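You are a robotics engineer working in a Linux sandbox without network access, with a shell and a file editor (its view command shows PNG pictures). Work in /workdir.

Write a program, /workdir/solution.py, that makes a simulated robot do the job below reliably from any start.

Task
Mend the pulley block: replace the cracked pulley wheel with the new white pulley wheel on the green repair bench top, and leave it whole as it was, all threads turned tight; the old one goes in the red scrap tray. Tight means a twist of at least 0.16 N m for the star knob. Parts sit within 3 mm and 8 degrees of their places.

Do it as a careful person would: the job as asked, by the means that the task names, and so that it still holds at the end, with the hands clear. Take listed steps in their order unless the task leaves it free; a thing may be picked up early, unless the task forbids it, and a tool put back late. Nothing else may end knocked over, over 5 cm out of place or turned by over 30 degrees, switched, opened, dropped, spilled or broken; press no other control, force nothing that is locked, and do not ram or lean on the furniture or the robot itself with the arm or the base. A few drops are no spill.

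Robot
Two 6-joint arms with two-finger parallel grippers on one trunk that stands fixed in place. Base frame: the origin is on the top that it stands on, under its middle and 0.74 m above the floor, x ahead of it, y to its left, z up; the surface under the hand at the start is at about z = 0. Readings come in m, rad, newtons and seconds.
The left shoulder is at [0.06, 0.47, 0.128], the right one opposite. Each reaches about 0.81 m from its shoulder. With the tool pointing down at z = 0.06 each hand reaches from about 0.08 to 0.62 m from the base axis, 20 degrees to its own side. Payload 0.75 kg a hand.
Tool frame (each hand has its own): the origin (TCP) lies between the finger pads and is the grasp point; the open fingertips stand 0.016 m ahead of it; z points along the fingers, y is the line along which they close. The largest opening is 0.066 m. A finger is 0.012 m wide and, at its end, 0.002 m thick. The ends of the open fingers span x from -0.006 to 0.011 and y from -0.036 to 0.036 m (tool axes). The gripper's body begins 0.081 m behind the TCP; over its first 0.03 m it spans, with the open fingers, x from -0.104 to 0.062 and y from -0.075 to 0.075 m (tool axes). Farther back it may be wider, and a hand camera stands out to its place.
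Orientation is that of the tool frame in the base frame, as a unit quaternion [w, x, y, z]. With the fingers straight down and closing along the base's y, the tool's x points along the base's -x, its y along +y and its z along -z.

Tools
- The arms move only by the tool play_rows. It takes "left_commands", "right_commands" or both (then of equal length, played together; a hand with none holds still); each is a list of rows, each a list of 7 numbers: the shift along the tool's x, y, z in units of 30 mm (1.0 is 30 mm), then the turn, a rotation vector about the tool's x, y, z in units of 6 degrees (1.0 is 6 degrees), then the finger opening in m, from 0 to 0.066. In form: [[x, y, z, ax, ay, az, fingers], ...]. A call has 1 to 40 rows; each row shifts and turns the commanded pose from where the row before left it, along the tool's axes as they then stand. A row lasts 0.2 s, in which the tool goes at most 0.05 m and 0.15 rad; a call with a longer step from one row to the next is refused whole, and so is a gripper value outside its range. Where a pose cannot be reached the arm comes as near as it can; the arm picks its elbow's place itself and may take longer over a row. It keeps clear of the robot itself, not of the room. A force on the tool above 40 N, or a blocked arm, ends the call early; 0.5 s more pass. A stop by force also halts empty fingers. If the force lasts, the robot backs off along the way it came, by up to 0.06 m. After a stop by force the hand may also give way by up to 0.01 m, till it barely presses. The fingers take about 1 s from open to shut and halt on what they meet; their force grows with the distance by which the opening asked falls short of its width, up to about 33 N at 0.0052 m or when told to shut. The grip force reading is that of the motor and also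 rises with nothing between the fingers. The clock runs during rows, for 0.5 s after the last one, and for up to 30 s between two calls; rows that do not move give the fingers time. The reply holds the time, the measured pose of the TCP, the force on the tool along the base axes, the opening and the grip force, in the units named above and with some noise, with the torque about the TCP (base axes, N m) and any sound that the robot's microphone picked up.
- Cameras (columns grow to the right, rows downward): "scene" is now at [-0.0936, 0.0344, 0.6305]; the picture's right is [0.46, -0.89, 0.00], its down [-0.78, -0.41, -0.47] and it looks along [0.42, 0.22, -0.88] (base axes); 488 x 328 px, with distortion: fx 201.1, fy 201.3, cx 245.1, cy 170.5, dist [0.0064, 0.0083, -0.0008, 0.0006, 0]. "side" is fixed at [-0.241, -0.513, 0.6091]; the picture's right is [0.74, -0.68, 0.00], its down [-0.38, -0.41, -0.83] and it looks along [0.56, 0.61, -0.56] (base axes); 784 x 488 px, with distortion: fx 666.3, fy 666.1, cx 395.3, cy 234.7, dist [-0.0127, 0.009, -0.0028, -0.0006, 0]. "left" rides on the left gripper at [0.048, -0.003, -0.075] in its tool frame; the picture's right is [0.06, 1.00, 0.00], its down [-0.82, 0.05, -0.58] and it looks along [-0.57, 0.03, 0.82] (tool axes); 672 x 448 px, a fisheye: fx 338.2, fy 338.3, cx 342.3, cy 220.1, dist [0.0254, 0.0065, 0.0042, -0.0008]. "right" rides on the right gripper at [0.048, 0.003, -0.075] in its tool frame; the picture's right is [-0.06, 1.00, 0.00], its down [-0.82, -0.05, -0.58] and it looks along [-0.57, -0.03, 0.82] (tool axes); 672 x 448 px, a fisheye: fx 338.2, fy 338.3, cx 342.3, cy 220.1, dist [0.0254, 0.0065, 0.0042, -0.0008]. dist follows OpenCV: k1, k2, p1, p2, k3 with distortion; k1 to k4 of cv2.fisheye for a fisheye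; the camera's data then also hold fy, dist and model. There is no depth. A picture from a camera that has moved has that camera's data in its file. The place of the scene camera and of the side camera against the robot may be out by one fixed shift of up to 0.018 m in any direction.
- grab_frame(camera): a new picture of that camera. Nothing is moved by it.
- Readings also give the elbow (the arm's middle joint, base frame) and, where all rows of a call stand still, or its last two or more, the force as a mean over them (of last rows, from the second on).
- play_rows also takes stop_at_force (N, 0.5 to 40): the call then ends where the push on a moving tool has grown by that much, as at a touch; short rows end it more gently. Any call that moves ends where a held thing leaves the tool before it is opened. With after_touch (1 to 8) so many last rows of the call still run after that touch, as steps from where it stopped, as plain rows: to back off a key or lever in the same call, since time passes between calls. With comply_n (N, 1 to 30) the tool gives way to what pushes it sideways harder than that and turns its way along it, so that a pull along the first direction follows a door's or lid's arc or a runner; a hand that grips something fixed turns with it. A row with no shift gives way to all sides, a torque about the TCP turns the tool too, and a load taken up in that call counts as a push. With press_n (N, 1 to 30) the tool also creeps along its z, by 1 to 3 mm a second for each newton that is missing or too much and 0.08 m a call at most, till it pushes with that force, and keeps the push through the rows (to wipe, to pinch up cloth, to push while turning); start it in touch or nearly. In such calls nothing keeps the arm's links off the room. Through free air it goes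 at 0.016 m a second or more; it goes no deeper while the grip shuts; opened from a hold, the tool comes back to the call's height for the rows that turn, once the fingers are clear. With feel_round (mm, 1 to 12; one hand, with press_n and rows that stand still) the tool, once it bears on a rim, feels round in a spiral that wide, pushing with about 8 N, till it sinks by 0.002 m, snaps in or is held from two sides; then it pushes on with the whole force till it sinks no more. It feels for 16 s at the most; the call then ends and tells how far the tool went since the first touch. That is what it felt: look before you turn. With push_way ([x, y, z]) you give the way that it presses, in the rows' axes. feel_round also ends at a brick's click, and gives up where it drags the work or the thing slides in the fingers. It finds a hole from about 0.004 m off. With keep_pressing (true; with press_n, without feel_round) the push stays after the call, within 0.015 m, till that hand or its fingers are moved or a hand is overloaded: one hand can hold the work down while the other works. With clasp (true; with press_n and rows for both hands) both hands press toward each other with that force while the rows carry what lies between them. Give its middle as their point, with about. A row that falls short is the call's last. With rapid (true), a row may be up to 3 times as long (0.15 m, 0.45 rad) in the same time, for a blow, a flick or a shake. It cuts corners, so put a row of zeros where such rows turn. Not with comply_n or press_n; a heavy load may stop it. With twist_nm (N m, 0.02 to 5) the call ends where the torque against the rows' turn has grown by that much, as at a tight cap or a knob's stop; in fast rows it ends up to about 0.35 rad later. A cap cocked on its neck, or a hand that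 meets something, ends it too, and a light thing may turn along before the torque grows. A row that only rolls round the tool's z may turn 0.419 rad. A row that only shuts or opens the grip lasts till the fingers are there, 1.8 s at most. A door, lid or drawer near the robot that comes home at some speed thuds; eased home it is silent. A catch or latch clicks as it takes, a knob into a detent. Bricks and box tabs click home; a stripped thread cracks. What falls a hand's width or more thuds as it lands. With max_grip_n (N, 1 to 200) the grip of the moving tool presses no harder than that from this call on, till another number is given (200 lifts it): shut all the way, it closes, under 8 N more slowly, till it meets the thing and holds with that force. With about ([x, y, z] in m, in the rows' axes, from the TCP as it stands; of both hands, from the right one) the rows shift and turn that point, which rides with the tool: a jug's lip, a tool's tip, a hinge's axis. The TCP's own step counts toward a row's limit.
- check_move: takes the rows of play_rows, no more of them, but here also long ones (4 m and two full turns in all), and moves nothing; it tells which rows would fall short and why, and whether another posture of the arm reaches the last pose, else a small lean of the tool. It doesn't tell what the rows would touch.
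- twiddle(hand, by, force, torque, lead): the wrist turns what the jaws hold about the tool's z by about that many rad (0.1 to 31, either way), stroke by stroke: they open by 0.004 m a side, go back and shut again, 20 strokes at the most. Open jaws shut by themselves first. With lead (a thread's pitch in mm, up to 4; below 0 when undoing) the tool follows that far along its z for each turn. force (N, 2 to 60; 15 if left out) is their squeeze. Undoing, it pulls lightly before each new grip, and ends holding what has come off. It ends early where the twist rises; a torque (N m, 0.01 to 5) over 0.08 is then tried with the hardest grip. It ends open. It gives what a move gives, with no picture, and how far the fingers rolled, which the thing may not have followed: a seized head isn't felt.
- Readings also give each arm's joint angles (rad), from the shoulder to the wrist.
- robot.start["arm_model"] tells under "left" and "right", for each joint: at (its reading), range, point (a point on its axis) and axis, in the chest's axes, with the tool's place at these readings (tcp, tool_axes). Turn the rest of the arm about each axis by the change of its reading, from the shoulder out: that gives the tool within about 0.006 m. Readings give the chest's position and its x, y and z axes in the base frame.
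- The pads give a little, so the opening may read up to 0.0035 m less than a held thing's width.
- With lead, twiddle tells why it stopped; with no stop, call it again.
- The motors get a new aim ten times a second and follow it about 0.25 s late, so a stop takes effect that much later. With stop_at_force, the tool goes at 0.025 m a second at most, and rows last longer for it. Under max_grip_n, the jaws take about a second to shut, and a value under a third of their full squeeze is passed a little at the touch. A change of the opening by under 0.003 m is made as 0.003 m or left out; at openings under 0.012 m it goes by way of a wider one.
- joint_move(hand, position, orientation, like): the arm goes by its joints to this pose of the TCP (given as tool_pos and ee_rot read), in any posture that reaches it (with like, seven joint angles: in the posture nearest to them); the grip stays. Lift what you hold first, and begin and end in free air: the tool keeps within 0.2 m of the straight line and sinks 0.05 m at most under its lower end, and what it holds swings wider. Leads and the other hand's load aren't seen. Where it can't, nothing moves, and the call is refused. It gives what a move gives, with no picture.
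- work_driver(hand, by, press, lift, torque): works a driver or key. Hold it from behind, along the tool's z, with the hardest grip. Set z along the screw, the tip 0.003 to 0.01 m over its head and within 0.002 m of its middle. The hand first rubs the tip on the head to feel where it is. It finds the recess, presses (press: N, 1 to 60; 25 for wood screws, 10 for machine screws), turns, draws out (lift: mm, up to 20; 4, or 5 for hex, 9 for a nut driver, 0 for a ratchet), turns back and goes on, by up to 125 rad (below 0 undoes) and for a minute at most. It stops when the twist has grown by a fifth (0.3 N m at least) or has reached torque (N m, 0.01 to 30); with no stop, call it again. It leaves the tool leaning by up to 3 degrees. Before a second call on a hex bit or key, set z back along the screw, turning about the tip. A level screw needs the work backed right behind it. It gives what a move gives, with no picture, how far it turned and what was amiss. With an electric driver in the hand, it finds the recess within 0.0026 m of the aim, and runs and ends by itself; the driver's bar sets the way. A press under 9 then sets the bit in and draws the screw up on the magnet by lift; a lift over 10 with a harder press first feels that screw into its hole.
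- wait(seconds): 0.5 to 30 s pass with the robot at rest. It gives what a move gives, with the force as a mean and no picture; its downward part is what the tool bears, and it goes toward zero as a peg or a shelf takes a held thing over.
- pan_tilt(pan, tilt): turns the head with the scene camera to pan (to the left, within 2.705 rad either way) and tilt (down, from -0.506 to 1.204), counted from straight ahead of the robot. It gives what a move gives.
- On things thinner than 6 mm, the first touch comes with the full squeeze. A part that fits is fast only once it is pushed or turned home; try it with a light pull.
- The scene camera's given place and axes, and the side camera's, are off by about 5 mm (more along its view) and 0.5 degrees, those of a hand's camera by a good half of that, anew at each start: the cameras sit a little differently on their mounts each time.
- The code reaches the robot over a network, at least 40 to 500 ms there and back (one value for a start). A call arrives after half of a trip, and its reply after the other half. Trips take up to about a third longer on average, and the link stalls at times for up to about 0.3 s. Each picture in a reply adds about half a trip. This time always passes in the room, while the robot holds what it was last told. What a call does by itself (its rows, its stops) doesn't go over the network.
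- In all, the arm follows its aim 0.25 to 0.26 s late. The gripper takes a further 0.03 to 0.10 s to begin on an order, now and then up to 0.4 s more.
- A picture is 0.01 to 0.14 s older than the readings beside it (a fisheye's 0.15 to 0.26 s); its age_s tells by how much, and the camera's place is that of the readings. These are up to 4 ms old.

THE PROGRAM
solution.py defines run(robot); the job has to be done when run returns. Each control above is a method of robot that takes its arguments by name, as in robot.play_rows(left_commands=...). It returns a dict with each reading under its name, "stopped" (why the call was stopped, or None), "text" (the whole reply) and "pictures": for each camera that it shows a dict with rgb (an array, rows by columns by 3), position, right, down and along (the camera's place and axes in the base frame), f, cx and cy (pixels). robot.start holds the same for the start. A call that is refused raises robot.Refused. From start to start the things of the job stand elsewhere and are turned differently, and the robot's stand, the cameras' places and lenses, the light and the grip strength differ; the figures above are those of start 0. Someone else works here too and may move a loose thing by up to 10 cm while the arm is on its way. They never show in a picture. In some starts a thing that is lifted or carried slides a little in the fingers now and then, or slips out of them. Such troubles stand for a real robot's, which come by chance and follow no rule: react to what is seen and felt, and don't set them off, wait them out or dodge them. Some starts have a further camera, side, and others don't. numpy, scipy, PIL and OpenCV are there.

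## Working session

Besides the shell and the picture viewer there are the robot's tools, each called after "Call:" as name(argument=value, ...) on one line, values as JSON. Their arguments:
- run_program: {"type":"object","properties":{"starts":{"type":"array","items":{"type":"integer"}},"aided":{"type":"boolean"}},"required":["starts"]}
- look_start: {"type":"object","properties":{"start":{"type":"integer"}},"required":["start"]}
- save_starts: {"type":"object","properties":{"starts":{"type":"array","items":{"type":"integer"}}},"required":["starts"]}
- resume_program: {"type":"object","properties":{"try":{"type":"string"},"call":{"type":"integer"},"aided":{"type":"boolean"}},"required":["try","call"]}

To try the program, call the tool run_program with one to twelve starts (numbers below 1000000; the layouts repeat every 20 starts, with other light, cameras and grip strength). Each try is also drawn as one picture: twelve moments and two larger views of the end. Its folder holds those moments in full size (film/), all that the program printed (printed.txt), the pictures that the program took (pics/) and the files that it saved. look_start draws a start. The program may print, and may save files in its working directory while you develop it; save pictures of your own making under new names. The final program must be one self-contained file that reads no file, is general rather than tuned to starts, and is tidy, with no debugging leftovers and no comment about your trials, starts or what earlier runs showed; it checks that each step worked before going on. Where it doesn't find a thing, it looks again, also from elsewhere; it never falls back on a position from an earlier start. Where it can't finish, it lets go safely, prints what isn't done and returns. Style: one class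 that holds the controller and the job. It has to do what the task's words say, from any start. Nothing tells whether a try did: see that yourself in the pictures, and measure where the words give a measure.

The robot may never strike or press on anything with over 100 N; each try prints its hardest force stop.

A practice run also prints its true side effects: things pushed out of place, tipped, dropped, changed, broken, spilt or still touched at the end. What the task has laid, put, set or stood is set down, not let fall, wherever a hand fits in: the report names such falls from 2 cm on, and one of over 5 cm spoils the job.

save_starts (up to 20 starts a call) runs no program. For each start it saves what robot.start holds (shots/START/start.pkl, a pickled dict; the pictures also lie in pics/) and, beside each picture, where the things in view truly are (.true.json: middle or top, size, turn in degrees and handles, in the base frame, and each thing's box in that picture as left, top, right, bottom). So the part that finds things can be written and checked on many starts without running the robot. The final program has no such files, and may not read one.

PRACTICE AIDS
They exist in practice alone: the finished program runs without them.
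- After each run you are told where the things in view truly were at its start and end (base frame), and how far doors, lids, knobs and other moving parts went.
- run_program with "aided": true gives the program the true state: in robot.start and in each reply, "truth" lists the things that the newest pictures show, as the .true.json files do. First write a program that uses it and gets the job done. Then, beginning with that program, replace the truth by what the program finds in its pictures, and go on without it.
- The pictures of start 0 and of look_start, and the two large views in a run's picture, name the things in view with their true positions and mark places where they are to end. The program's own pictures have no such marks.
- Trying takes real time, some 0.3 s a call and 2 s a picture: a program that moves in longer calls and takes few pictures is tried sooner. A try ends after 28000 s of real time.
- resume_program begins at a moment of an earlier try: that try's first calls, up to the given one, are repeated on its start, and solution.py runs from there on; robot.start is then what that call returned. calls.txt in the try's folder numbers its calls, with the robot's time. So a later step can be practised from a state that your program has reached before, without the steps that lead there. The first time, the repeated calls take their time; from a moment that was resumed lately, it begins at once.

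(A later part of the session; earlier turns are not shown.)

```bash
cd /workdir && cp job.py solution.py && grep RANK runs/047_*/log.txt; python3 dev/sm.py 047
```

```text
runs/047_start284/log.txt:  4 RANK {'right': [0.5024, 0.5758], 'left': [0.5922, 0.5174]}
runs/047_start284/log.txt:  25 RANK {'left': [0.5784, 0.5046], 'right': [0.512, 0.5868]}
runs/047_start300/log.txt:  4 RANK {'left': [0.544, 0.4722], 'right': [0.5471, 0.6232]}
runs/047_start300/log.txt:  25 RANK {'left': [0.5355, 0.4641], 'right': [0.5591, 0.6353]}
runs/047_start304/log.txt:  4 RANK {'left': [0.5647, 0.491], 'right': [0.5244, 0.5993]}
runs/047_start304/log.txt:  25 RANK {'left': [0.5771, 0.5035], 'right': [0.5131, 0.5878]}
runs/047_start324/log.txt:  4 RANK {'left': [0.5719, 0.498], 'right': [0.517, 0.5919]}
runs/047_start324/log.txt:  25 RANK {'left': [0.5773, 0.5036], 'right': [0.5134, 0.5881]}
runs/047_start333/log.txt:  4 RANK {'right': [0.4852, 0.5572], 'left': [0.6171, 0.5421]}
runs/047_start333/log.txt:  25 RANK {'right': [0.4729, 0.5456], 'left': [0.619, 0.5429]}
== 047_start284 ["  446 CHECKPOINT 14 put_back ['knob'] clock 839.1 wall 1439"] tight ['0.33', '0.31']
    h:cover 0.83 h:cracked wheel 0.96 h:knob 0.69 h:new wheel 0.95 h:spacer 0.79 h:washer 0.84 l:cover 0.82 l:cracked wheel 0.90 l:knob 0.79 l:new wheel 0.93 l:spacer 0.81 l:tray 0.51 l:washer 0.62 plate 0.39 seat share 0.59
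 215 threaded 5.0 [0. 1.5] tcp [ 0.52 -45.34 94.65] w 0.0576 F [3.2, -9.7, 0.1] q6 -0.38
 290 threaded -2.4 [0. 1.5] tcp [ 0.65 -47.51 104.39] w 0.0256 F [1.5, -4.4, 1.7] q6 -0.38
 298 threaded 5.9 [ 0. -1.5] tcp [ -0.15 -48.64 95.98] w 0.0256 F [-0.4, 1.7, 1.2] q6 -0.38
 386 held knob [ 2.51 -0.01 23.7 ] change [-1.36 -0.01 0.39 0.16 88.56 5.45] foot [ 1.2 41.91 104.72] [0.72, 0.87]
 390 FREE HANDS
== 047_start300 ["  414 CHECKPOINT 14 put_back ['knob'] clock 864.4 wall 1458"] tight ['0.35', '0.31']
    h:cover 0.86 h:cracked wheel 0.99 h:knob 0.62 h:new wheel 0.91 h:spacer 0.47 h:washer 0.75 l:cover 0.86 l:cracked wheel 0.93 l:knob 0.68 l:new wheel 0.90 l:spacer 0.85 l:tray 0.68 l:washer 0.53 plate 0.58 seat share 0.42
 233 held spacer [14.36 -0.11 28.01] change [-9.86 -0.09 -9.45 0. -0.96 0. ] foot [ 0.36 -51.65 66.1 ] [0.47, 0.57]
 269 threaded 4.7 [0. 1.5] tcp [ 0.19 -2.9 95.89] w 0.0315 F [1.3, -1.4, 2.5] q6 -0.4
== 047_start304 ["  403 CHECKPOINT 14 put_back ['knob'] clock 841.5 wall 1417"] tight ['0.33', '0.32']
    h:cover 0.82 h:cracked wheel 0.97 h:knob 0.72 h:new wheel 0.89 h:spacer 0.48 h:washer 0.76 l:cover 0.81 l:cracked wheel 0.87 l:knob 0.68 l:new wheel 0.90 l:spacer 0.75 l:tray 0.53 l:washer 0.83 plate 0.54 seat share 0.51
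 236 held spacer [ 2.01 -0.14 23.7 ] change [ 1.25 -0.07 -4.29 0. 0.77 -0. ] foot [ 1.3 -40.89 70.36] [0.48, 0.48]
== 047_start324 ["  405 CHECKPOINT 14 put_back ['knob'] clock 818.5 wall 1406"] tight ['0.32', '0.33']
    h:cover 0.85 h:cracked wheel 0.95 h:knob 0.67 h:new wheel 0.91 h:spacer 0.63 h:washer 0.66 l:cover 0.88 l:cracked wheel 0.87 l:knob 0.69 l:new wheel 0.92 l:spacer 0.67 l:tray 0.82 l:washer 0.67 plate 0.51 seat share 0.47
== 047_start333 ["  396 CHECKPOINT 14 put_back ['knob'] clock 784.6 wall 1359"] tight ['0.33', '0.32']
    h:cover 0.83 h:cracked wheel 0.90 h:knob 0.67 h:new wheel 0.90 h:spacer 0.59 h:washer 0.60 l:cover 0.85 l:cracked wheel 0.90 l:knob 0.67 l:new wheel 0.93 l:spacer 0.74 l:tray 0.79 l:washer 0.59 plate 0.54 seat share 0.58
 104 held washer [ 2.75 -0. 21.13] change [ 0.66 -0. -3.18 -0. 3.29 0. ] foot [102.23 -77.94 36.12] [0.78, 0.5]
 177 held cracked wheel [ 3.91 -0.06 21.73] change [ 0.85 -0.06 -3.7 -0. -22.25 -0. ] foot [ 38.1 -220.41 42.26] [0.9]
```

```bash
cd /workdir && cmp job.py solution.py && python3 -m py_compile solution.py && echo ok
```

```text
ok
```

Call:
run_program(starts=[400,401,402,403,404,405,406,407,408,409])

```text
start 400: the program ran to its end; ended at 833 s after 384 calls; force stops 0; side effects: none; picture: runs/048_start400/film.png
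truly, at the start (base frame, m): white pulley wheel middle [0.25, 0.101, 0.037], turned -90.0 degrees; white pulley wheel middle [0.175, 0.279, 0.009], turned 71.0 degrees; cover plate middle [0.25, 0.058, 0.058], turned -90.0 degrees; thick washer middle [0.25, 0.101, 0.066], turned -90.0 degrees; thick washer middle [0.25, 0.015, 0.066], turned -90.0 degrees; star knob middle [0.25, 0.101, 0.084], turned -90.0 degrees; star knob middle [0.25, 0.015, 0.084], turned -90.0 degrees; cracked pulley wheel middle [0.25, 0.015, 0.037], turned -90.0 degrees; red scrap tray top [0.174, -0.145, 0.004], turned -79.0 degrees; pulley leaflet middle [0.513, -0.055, 0.133], turned -86.0 degrees; axle plate middle [0.25, 0.058, 0.047], turned -90.0 degrees; red scrap tray middle [0.174, -0.145, 0.016], turned -79.0 degrees; tap body middle [0.318, -0.312, 0.032], turned -90.0 degrees; valve stem middle [0.23, -0.287, 0.041], turned -90.0 degrees; valve stem middle [0.23, -0.332, 0.041], turned -90.0 degrees; black gasket middle [0.23, -0.374, 0.039], turned -90.0 degrees
truly, at the end (base frame, m): white pulley wheel middle [0.25, 0.101, 0.037], turned -90.0 degrees; white pulley wheel middle [0.249, 0.015, 0.037], turned 41.0 degrees; cover plate middle [0.25, 0.058, 0.058], turned -90.0 degrees; thick washer middle [0.25, 0.101, 0.066], turned -90.0 degrees; thick washer middle [0.25, 0.015, 0.066], turned -107.0 degrees; star knob middle [0.25, 0.101, 0.084], turned 92.0 degrees; star knob middle [0.25, 0.015, 0.084], turned 84.0 degrees; cracked pulley wheel middle [0.175, -0.146, 0.013], turned -105.0 degrees; red scrap tray top [0.174, -0.144, 0.004], turned -79.0 degrees; black gasket middle [0.23, -0.416, 0.039], turned -90.0 degrees; black gasket middle [0.23, -0.374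, 0.039], turned -90.0 degrees; tap body middle [0.318, -0.392, 0.032], turned -90.0 degrees; valve stem middle [0.23, -0.332, 0.041], turned -90.0 degrees; tap body middle [0.318, -0.312, 0.032], turned -90.0 degrees; valve stem middle [0.23, -0.287, 0.041], turned -90.0 degrees; red scrap tray middle [0.174, -0.144, 0.016], turned -79.0 degrees
truly, parts that move: yellow welcome box lid flap turns from 90 (shut) to 0 (open) degrees: 0 at the start, 0 to 0 on the way, 0 at the end

start 401: the program ran to its end; ended at 761 s after 396 calls; force stops 0; side effects: none; picture: runs/048_start401/film.png
truly, at the start (base frame, m): white pulley wheel middle [0.25, 0.101, 0.037], turned -90.0 degrees; white pulley wheel middle [0.351, 0.064, 0.009], turned 30.0 degrees; cover plate middle [0.25, 0.058, 0.058], turned -90.0 degrees; thick washer middle [0.25, 0.101, 0.066], turned -90.0 degrees; thick washer middle [0.25, 0.015, 0.066], turned -90.0 degrees; star knob middle [0.25, 0.101, 0.084], turned -90.0 degrees; star knob middle [0.25, 0.015, 0.084], turned -90.0 degrees; cracked pulley wheel middle [0.25, 0.015, 0.037], turned -90.0 degrees; red scrap tray top [0.135, -0.131, 0.004], turned -85.0 degrees; pulley leaflet middle [0.559, -0.046, 0.133], turned -76.0 degrees; axle plate middle [0.25, 0.058, 0.047], turned -90.0 degrees; tap body middle [0.318, -0.312, 0.032], turned -90.0 degrees; valve stem middle [0.23, -0.287, 0.041], turned -90.0 degrees; red scrap tray middle [0.135, -0.131, 0.016], turned -85.0 degrees; valve stem middle [0.23, -0.332, 0.041], turned -90.0 degrees; black gasket middle [0.23, -0.374, 0.039], turned -90.0 degrees
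truly, at the end (base frame, m): white pulley wheel middle [0.251, 0.1, 0.037], turned -90.0 degrees; white pulley wheel middle [0.251, 0.014, 0.037], turned 16.0 degrees; cover plate middle [0.251, 0.058, 0.058], turned -90.0 degrees; thick washer middle [0.251, 0.1, 0.066], turned -105.0 degrees; thick washer middle [0.251, 0.014, 0.066], turned -113.0 degrees; star knob middle [0.25, 0.1, 0.084], turned 153.0 degrees; star knob middle [0.25, 0.014, 0.084], turned 150.0 degrees; cracked pulley wheel middle [0.135, -0.133, 0.013], turned -105.0 degrees; red scrap tray top [0.135, -0.131, 0.004], turned -85.0 degrees; black gasket middle [0.23, -0.374, 0.039], turned -90.0 degrees; black gasket middle [0.23, -0.416, 0.039], turned -90.0 degrees; tap body middle [0.318, -0.392, 0.032], turned -90.0 degrees; valve stem middle [0.23, -0.332, 0.041], turned -90.0 degrees; tap body middle [0.318, -0.312, 0.032], turned -90.0 degrees; valve stem middle [0.23, -0.287, 0.041], turned -90.0 degrees; red scrap tray middle [0.135, -0.131, 0.016], turned -85.0 degrees
truly, parts that move: yellow welcome box lid flap turns from 90 (shut) to 0 (open) degrees: 0 at the start, 0 to 0 on the way, 0 at the end

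start 402: the program ran to its end; ended at 782 s after 391 calls; force stops 0; side effects: none; picture: runs/048_start402/film.png
truly, at the start (base frame, m): white pulley wheel middle [0.25, 0.1, 0.037], turned -90.0 degrees; white pulley wheel middle [0.154, 0.154, 0.009], turned 176.0 degrees; cover plate middle [0.25, 0.057, 0.058], turned -90.0 degrees; thick washer middle [0.25, 0.1, 0.066], turned -90.0 degrees; thick washer middle [0.25, 0.014, 0.066], turned -90.0 degrees; star knob middle [0.25, 0.1, 0.084], turned -90.0 degrees; star knob middle [0.25, 0.014, 0.084], turned -90.0 degrees; cracked pulley wheel middle [0.25, 0.015, 0.037], turned -90.0 degrees; red scrap tray top [0.134, -0.154, 0.004], turned -87.0 degrees; axle plate middle [0.25, 0.057, 0.047], turned -90.0 degrees; tap body middle [0.318, -0.312, 0.032], turned -90.0 degrees; valve stem middle [0.23, -0.288, 0.041], turned -90.0 degrees; pulley leaflet middle [0.543, 0.145, 0.133], turned -86.0 degrees; red scrap tray middle [0.134, -0.154, 0.016], turned -87.0 degrees; valve stem middle [0.23, -0.333, 0.041], turned -90.0 degrees; black gasket middle [0.23, -0.374, 0.039], turned -90.0 degrees
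truly, at the end (base frame, m): white pulley wheel middle [0.25, 0.1, 0.037], turned -90.0 degrees; white pulley wheel middle [0.249, 0.015, 0.037], turned 146.0 degrees; cover plate middle [0.25, 0.058, 0.058], turned -90.0 degrees; thick washer middle [0.251, 0.101, 0.066], turned -106.0 degrees; thick washer middle [0.25, 0.015, 0.066], turned -46.0 degrees; star knob middle [0.25, 0.101, 0.084], turned 88.0 degrees; star knob middle [0.25, 0.015, 0.084], turned -152.0 degrees; cracked pulley wheel middle [0.131, -0.155, 0.013], turned -105.0 degrees; red scrap tray top [0.134, -0.154, 0.004], turned -87.0 degrees; black gasket middle [0.23, -0.374, 0.039], turned -90.0 degrees; black gasket middle [0.23, -0.416, 0.039], turned -90.0 degrees; tap body middle [0.318, -0.392, 0.032], turned -90.0 degrees; valve stem middle [0.23, -0.333, 0.041], turned -90.0 degrees; tap body middle [0.318, -0.312, 0.032], turned -90.0 degrees; valve stem middle [0.23, -0.288, 0.041], turned -90.0 degrees; red scrap tray middle [0.134, -0.154, 0.016], turned -87.0 degrees

start 403: the program ran to its end; ended at 745 s after 381 calls; force stops 0; side effects: none; picture: runs/048_start403/film.png
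truly, at the start (base frame, m): white pulley wheel middle [0.25, 0.101, 0.037], turned -90.0 degrees; white pulley wheel middle [0.368, 0.029, 0.009], turned 66.0 degrees; cover plate middle [0.25, 0.058, 0.058], turned -90.0 degrees; thick washer middle [0.25, 0.101, 0.066], turned -90.0 degrees; thick washer middle [0.25, 0.015, 0.066], turned -90.0 degrees; star knob middle [0.25, 0.101, 0.084], turned -90.0 degrees; star knob middle [0.25, 0.015, 0.084], turned -90.0 degrees; cracked pulley wheel middle [0.25, 0.015, 0.037], turned -90.0 degrees; red scrap tray top [0.343, -0.144, 0.004], turned -74.0 degrees; axle plate middle [0.25, 0.058, 0.047], turned -90.0 degrees; red scrap tray middle [0.343, -0.144, 0.016], turned -74.0 degrees; pulley leaflet middle [0.556, -0.073, 0.133], turned -97.0 degrees; tap body middle [0.318, -0.312, 0.032], turned -90.0 degrees; valve stem middle [0.23, -0.287, 0.041], turned -90.0 degrees; valve stem middle [0.23, -0.332, 0.041], turned -90.0 degrees; black gasket middle [0.23, -0.374, 0.039], turned -90.0 degrees
truly, at the end (base frame, m): white pulley wheel middle [0.25, 0.101, 0.037], turned -90.0 degrees; white pulley wheel middle [0.25, 0.014, 0.037], turned 50.0 degrees; cover plate middle [0.251, 0.057, 0.058], turned -90.0 degrees; thick washer middle [0.251, 0.101, 0.066], turned -134.0 degrees; thick washer middle [0.25, 0.015, 0.066], turned -121.0 degrees; star knob middle [0.25, 0.101, 0.084], turned 145.0 degrees; star knob middle [0.25, 0.015, 0.084], turned -94.0 degrees; cracked pulley wheel middle [0.342, -0.142, 0.013], turned -135.0 degrees; red scrap tray top [0.343, -0.144, 0.004], turned -74.0 degrees; black gasket middle [0.23, -0.374, 0.039], turned -90.0 degrees; black gasket middle [0.23, -0.416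, 0.039], turned -90.0 degrees; tap body middle [0.318, -0.392, 0.032], turned -90.0 degrees; valve stem middle [0.23, -0.332, 0.041], turned -90.0 degrees; tap body middle [0.318, -0.312, 0.032], turned -90.0 degrees; valve stem middle [0.23, -0.287, 0.041], turned -90.0 degrees; red scrap tray middle [0.343, -0.144, 0.016], turned -74.0 degrees
truly, parts that move: yellow welcome box lid flap turns from 90 (shut) to 0 (open) degrees: 0 at the start, 0 to 0 on the way, 0 at the end

start 404: the program ran to its end; ended at 764 s after 373 calls; force stops 0; side effects: none; picture: runs/048_start404/film.png
truly, at the start (base frame, m): white pulley wheel middle [0.25, 0.05, 0.037], turned -90.0 degrees; white pulley wheel middle [0.231, 0.201, 0.009], turned -165.0 degrees; cover plate middle [0.25, 0.007, 0.058], turned -90.0 degrees; thick washer middle [0.25, 0.05, 0.066], turned -90.0 degrees; thick washer middle [0.25, -0.036, 0.066], turned -90.0 degrees; star knob middle [0.25, 0.05, 0.084], turned -90.0 degrees; star knob middle [0.25, -0.036, 0.084], turned -90.0 degrees; cracked pulley wheel middle [0.25, -0.035, 0.037], turned -90.0 degrees; red scrap tray top [0.32, -0.211, 0.004], turned -119.0 degrees; red scrap tray middle [0.32, -0.211, 0.016], turned -119.0 degrees; tap body middle [0.318, -0.362, 0.032], turned -90.0 degrees; axle plate middle [0.25, 0.007, 0.047], turned -90.0 degrees; valve stem middle [0.23, -0.338, 0.041], turned -90.0 degrees; valve stem middle [0.23, -0.383, 0.041], turned -90.0 degrees; tap body middle [0.318, -0.442, 0.032], turned -90.0 degrees; black gasket middle [0.23, -0.424, 0.039], turned -90.0 degrees
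truly, at the end (base frame, m): white pulley wheel middle [0.25, 0.051, 0.037], turned -90.0 degrees; white pulley wheel middle [0.249, -0.036, 0.037], turned 160.0 degrees; cover plate middle [0.25, 0.007, 0.058], turned -90.0 degrees; thick washer middle [0.251, 0.05, 0.066], turned -106.0 degrees; thick washer middle [0.25, -0.035, 0.066], turned -76.0 degrees; star knob middle [0.25, 0.051, 0.084], turned 91.0 degrees; star knob middle [0.25, -0.035, 0.084], turned 29.0 degrees; cracked pulley wheel middle [0.32, -0.212, 0.013], turned -135.0 degrees; red scrap tray top [0.32, -0.211, 0.004], turned -119.0 degrees; black gasket middle [0.23, -0.424, 0.039], turned -90.0 degrees; valve stem middle [0.23, -0.383, 0.041], turned -90.0 degrees; tap body middle [0.318, -0.362, 0.032], turned -90.0 degrees; valve stem middle [0.23, -0.338, 0.041], turned -90.0 degrees; tap body middle [0.318, -0.442, 0.032], turned -90.0 degrees; black gasket middle [0.23, -0.466, 0.039], turned -90.0 degrees; red scrap tray middle [0.32, -0.211, 0.016], turned -119.0 degrees
truly, parts that move: yellow welcome box lid flap turns from 90 (shut) to 0 (open) degrees: 0 at the start, 0 to 0 on the way, 0 at the end

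start 405: the program ran to its end; ended at 852 s after 361 calls; force stops 0; side effects: none; picture: runs/048_start405/film.png
truly, at the start (base frame, m): white pulley wheel middle [0.25, 0.1, 0.037], turned -90.0 degrees; white pulley wheel middle [0.085, 0.223, 0.009], turned 138.0 degrees; cover plate middle [0.25, 0.057, 0.058], turned -90.0 degrees; thick washer middle [0.25, 0.1, 0.066], turned -90.0 degrees; thick washer middle [0.25, 0.014, 0.066], turned -90.0 degrees; star knob middle [0.25, 0.1, 0.084], turned -90.0 degrees; star knob middle [0.25, 0.014, 0.084], turned -90.0 degrees; cracked pulley wheel middle [0.25, 0.015, 0.037], turned -90.0 degrees; red scrap tray top [0.22, -0.137, 0.004], turned -97.0 degrees; pulley leaflet middle [0.478, 0.069, 0.133], turned -80.0 degrees; axle plate middle [0.25, 0.057, 0.047], turned -90.0 degrees; red scrap tray middle [0.22, -0.137, 0.016], turned -97.0 degrees; tap body middle [0.318, -0.312, 0.032], turned -90.0 degrees; valve stem middle [0.23, -0.288, 0.041], turned -90.0 degrees; valve stem middle [0.23, -0.333, 0.041], turned -90.0 degrees; black gasket middle [0.23, -0.374, 0.039], turned -90.0 degrees
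truly, at the end (base frame, m): white pulley wheel middle [0.25, 0.101, 0.037], turned -90.0 degrees; white pulley wheel middle [0.25, 0.015, 0.037], turned 137.0 degrees; cover plate middle [0.25, 0.057, 0.058], turned -90.0 degrees; thick washer middle [0.25, 0.101, 0.066], turned -90.0 degrees; thick washer middle [0.25, 0.015, 0.066], turned -121.0 degrees; star knob middle [0.25, 0.101, 0.084], turned -28.0 degrees; star knob middle [0.25, 0.015, 0.084], turned -154.0 degrees; cracked pulley wheel middle [0.219, -0.138, 0.013], turned -120.0 degrees; red scrap tray top [0.22, -0.137, 0.004], turned -97.0 degrees; black gasket middle [0.23, -0.374, 0.039], turned -90.0 degrees; black gasket middle [0.23, -0.416, 0.039], turned -90.0 degrees; tap body middle [0.318, -0.392, 0.032], turned -90.0 degrees; valve stem middle [0.23, -0.333, 0.041], turned -90.0 degrees; tap body middle [0.318, -0.312, 0.032], turned -90.0 degrees; valve stem middle [0.23, -0.288, 0.041], turned -90.0 degrees; red scrap tray middle [0.22, -0.137, 0.016], turned -97.0 degrees
truly, parts that move: yellow welcome box lid flap turns from 90 (shut) to 0 (open) degrees: 0 at the start, 0 to 0 on the way, 0 at the end

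start 406: the program ran to its end; ended at 790 s after 375 calls; force stops 0; side effects: none; picture: runs/048_start406/film.png
truly, at the start (base frame, m): white pulley wheel middle [0.25, 0.101, 0.037], turned -90.0 degrees; white pulley wheel middle [0.338, 0.063, 0.009], turned 82.0 degrees; cover plate middle [0.25, 0.058, 0.058], turned -90.0 degrees; thick washer middle [0.25, 0.101, 0.066], turned -90.0 degrees; thick washer middle [0.25, 0.015, 0.066], turned -90.0 degrees; star knob middle [0.25, 0.101, 0.084], turned -90.0 degrees; star knob middle [0.25, 0.015, 0.084], turned -90.0 degrees; cracked pulley wheel middle [0.25, 0.015, 0.037], turned -90.0 degrees; red scrap tray top [0.382, -0.168, 0.004], turned -90.0 degrees; axle plate middle [0.25, 0.058, 0.047], turned -90.0 degrees; red scrap tray middle [0.382, -0.168, 0.016], turned -90.0 degrees; pulley leaflet middle [0.541, 0.13, 0.133], turned -88.0 degrees; tap body middle [0.318, -0.312, 0.032], turned -90.0 degrees; valve stem middle [0.23, -0.287, 0.041], turned -90.0 degrees; valve stem middle [0.23, -0.332, 0.041], turned -90.0 degrees; tap body middle [0.318, -0.392, 0.032], turned -90.0 degrees
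truly, at the end (base frame, m): white pulley wheel middle [0.25, 0.101, 0.037], turned -90.0 degrees; white pulley wheel middle [0.25, 0.015, 0.037], turned 51.0 degrees; cover plate middle [0.251, 0.058, 0.058], turned -90.0 degrees; thick washer middle [0.251, 0.1, 0.066], turned -90.0 degrees; thick washer middle [0.25, 0.015, 0.066], turned 29.0 degrees; star knob middle [0.25, 0.101, 0.084], turned 93.0 degrees; star knob middle [0.25, 0.015, 0.084], turned 152.0 degrees; cracked pulley wheel middle [0.381, -0.166, 0.013], turned -135.0 degrees; red scrap tray top [0.382, -0.168, 0.004], turned -90.0 degrees; black gasket middle [0.23, -0.416, 0.039], turned -90.0 degrees; black gasket middle [0.23, -0.374, 0.039], turned -90.0 degrees; tap body middle [0.318, -0.392, 0.032], turned -90.0 degrees; valve stem middle [0.23, -0.332, 0.041], turned -90.0 degrees; tap body middle [0.318, -0.312, 0.032], turned -90.0 degrees; valve stem middle [0.23, -0.287, 0.041], turned -90.0 degrees; red scrap tray middle [0.382, -0.168, 0.016], turned -90.0 degrees

start 407: the program ran to its end; ended at 731 s after 374 calls; force stops 0; side effects: none; picture: runs/048_start407/film.png
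truly, at the start (base frame, m): white pulley wheel middle [0.25, 0.1, 0.037], turned -90.0 degrees; white pulley wheel middle [0.239, 0.262, 0.009], turned -50.0 degrees; cover plate middle [0.25, 0.057, 0.058], turned -90.0 degrees; thick washer middle [0.25, 0.1, 0.066], turned -90.0 degrees; thick washer middle [0.25, 0.014, 0.066], turned -90.0 degrees; star knob middle [0.25, 0.1, 0.084], turned -90.0 degrees; star knob middle [0.25, 0.014, 0.084], turned -90.0 degrees; cracked pulley wheel middle [0.25, 0.015, 0.037], turned -90.0 degrees; red scrap tray top [0.347, -0.186, 0.004], turned -114.0 degrees; red scrap tray middle [0.347, -0.186, 0.016], turned -114.0 degrees; valve stem middle [0.23, -0.288, 0.041], turned -90.0 degrees; tap body middle [0.318, -0.312, 0.032], turned -90.0 degrees; axle plate middle [0.25, 0.057, 0.047], turned -90.0 degrees; pulley leaflet middle [0.518, 0.188, 0.133], turned -94.0 degrees; valve stem middle [0.23, -0.333, 0.041], turned -90.0 degrees; black gasket middle [0.23, -0.374, 0.039], turned -90.0 degrees
truly, at the end (base frame, m): white pulley wheel middle [0.25, 0.101, 0.037], turned -90.0 degrees; white pulley wheel middle [0.25, 0.015, 0.037], turned -97.0 degrees; cover plate middle [0.25, 0.057, 0.058], turned -91.0 degrees; thick washer middle [0.25, 0.1, 0.066], turned -91.0 degrees; thick washer middle [0.25, 0.015, 0.066], turned -106.0 degrees; star knob middle [0.25, 0.101, 0.084], turned 155.0 degrees; star knob middle [0.25, 0.015, 0.084], turned -94.0 degrees; cracked pulley wheel middle [0.345, -0.187, 0.013], turned -135.0 degrees; red scrap tray top [0.347, -0.186, 0.004], turned -114.0 degrees; black gasket middle [0.23, -0.416, 0.039], turned -90.0 degrees; black gasket middle [0.23, -0.374,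 0.039], turned -90.0 degrees; tap body middle [0.318, -0.392, 0.032], turned -90.0 degrees; valve stem middle [0.23, -0.333, 0.041], turned -90.0 degrees; tap body middle [0.318, -0.312, 0.032], turned -90.0 degrees; valve stem middle [0.23, -0.288, 0.041], turned -90.0 degrees; red scrap tray middle [0.347, -0.186, 0.016], turned -114.0 degrees

start 408: the program ran to its end; ended at 905 s after 385 calls; force stops 0; side effects: none; picture: runs/048_start408/film.png
truly, at the start (base frame, m): white pulley wheel middle [0.25, 0.15, 0.037], turned -90.0 degrees; white pulley wheel middle [0.288, 0.356, 0.009], turned 81.0 degrees; cover plate middle [0.25, 0.107, 0.058], turned -90.0 degrees; thick washer middle [0.25, 0.15, 0.066], turned -90.0 degrees; thick washer middle [0.25, 0.064, 0.066], turned -90.0 degrees; star knob middle [0.25, 0.15, 0.084], turned -90.0 degrees; star knob middle [0.25, 0.064, 0.084], turned -90.0 degrees; cracked pulley wheel middle [0.25, 0.065, 0.037], turned -90.0 degrees; red scrap tray top [0.149, -0.088, 0.004], turned -117.0 degrees; red scrap tray middle [0.149, -0.088, 0.016], turned -117.0 degrees; axle plate middle [0.25, 0.107, 0.047], turned -90.0 degrees; valve stem middle [0.23, -0.238, 0.041], turned -90.0 degrees; tap body middle [0.318, -0.262, 0.032], turned -90.0 degrees; valve stem middle [0.23, -0.283, 0.041], turned -90.0 degrees; pulley leaflet middle [0.544, 0.09, 0.133], turned -91.0 degrees; black gasket middle [0.23, -0.324, 0.039], turned -90.0 degrees
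truly, at the end (base frame, m): white pulley wheel middle [0.251, 0.151, 0.037], turned -90.0 degrees; white pulley wheel middle [0.25, 0.064, 0.037], turned 22.0 degrees; cover plate middle [0.25, 0.108, 0.058], turned -90.0 degrees; thick washer middle [0.251, 0.151, 0.066], turned -135.0 degrees; thick washer middle [0.25, 0.065, 0.066], turned -74.0 degrees; star knob middle [0.25, 0.151, 0.084], turned 153.0 degrees; star knob middle [0.25, 0.065, 0.084], turned 149.0 degrees; cracked pulley wheel middle [0.149, -0.086, 0.013], turned -75.0 degrees; red scrap tray top [0.149, -0.088, 0.004], turned -117.0 degrees; black gasket middle [0.23, -0.366, 0.039], turned -90.0 degrees; black gasket middle [0.23, -0.324, 0.039], turned -90.0 degrees; tap body middle [0.318, -0.342, 0.032], turned -90.0 degrees; valve stem middle [0.23, -0.283, 0.041], turned -90.0 degrees; tap body middle [0.318, -0.262, 0.032], turned -90.0 degrees; valve stem middle [0.23, -0.238, 0.041], turned -90.0 degrees; axle plate middle [0.25, 0.108, 0.047], turned -90.0 degrees
Trying again, because the cover slipped out of the fingers.

start 409: the program ran to its end; ended at 844 s after 402 calls; force stops 0; side effects: none; picture: runs/048_start409/film.png
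truly, at the start (base frame, m): white pulley wheel middle [0.25, 0.1, 0.037], turned -90.0 degrees; white pulley wheel middle [0.114, 0.335, 0.009], turned -32.0 degrees; cover plate middle [0.25, 0.057, 0.058], turned -90.0 degrees; thick washer middle [0.25, 0.1, 0.066], turned -90.0 degrees; thick washer middle [0.25, 0.014, 0.066], turned -90.0 degrees; star knob middle [0.25, 0.1, 0.084], turned -90.0 degrees; star knob middle [0.25, 0.014, 0.084], turned -90.0 degrees; cracked pulley wheel middle [0.25, 0.015, 0.037], turned -90.0 degrees; red scrap tray top [0.169, -0.146, 0.004], turned -105.0 degrees; red scrap tray middle [0.169, -0.146, 0.016], turned -105.0 degrees; axle plate middle [0.25, 0.057, 0.047], turned -90.0 degrees; pulley leaflet middle [0.499, 0.063, 0.133], turned -100.0 degrees; valve stem middle [0.23, -0.288, 0.041], turned -90.0 degrees; tap body middle [0.318, -0.312, 0.032], turned -90.0 degrees; valve stem middle [0.23, -0.333, 0.041], turned -90.0 degrees; black gasket middle [0.23, -0.374, 0.039], turned -90.0 degrees
truly, at the end (base frame, m): white pulley wheel middle [0.25, 0.101, 0.037], turned -90.0 degrees; white pulley wheel middle [0.249, 0.015, 0.037], turned -82.0 degrees; cover plate middle [0.25, 0.058, 0.058], turned -90.0 degrees; thick washer middle [0.251, 0.101, 0.066], turned -45.0 degrees; thick washer middle [0.25, 0.015, 0.066], turned -45.0 degrees; star knob middle [0.25, 0.101, 0.084], turned 149.0 degrees; star knob middle [0.25, 0.015, 0.084], turned 139.0 degrees; cracked pulley wheel middle [0.169, -0.146, 0.013], turned -105.0 degrees; red scrap tray top [0.169, -0.146, 0.004], turned -105.0 degrees; black gasket middle [0.23, -0.374, 0.039], turned -90.0 degrees; black gasket middle [0.23, -0.416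, 0.039], turned -90.0 degrees; tap body middle [0.318, -0.392, 0.032], turned -90.0 degrees; valve stem middle [0.23, -0.333, 0.041], turned -90.0 degrees; tap body middle [0.318, -0.312, 0.032], turned -90.0 degrees; valve stem middle [0.23, -0.288, 0.041], turned -90.0 degrees; red scrap tray middle [0.169, -0.146, 0.016], turned -105.0 degrees
Trying again, because the new wheel slipped out of the fingers.
```

```bash
cd /workdir && cmp job.py solution.py
```

```text
(no output)
```

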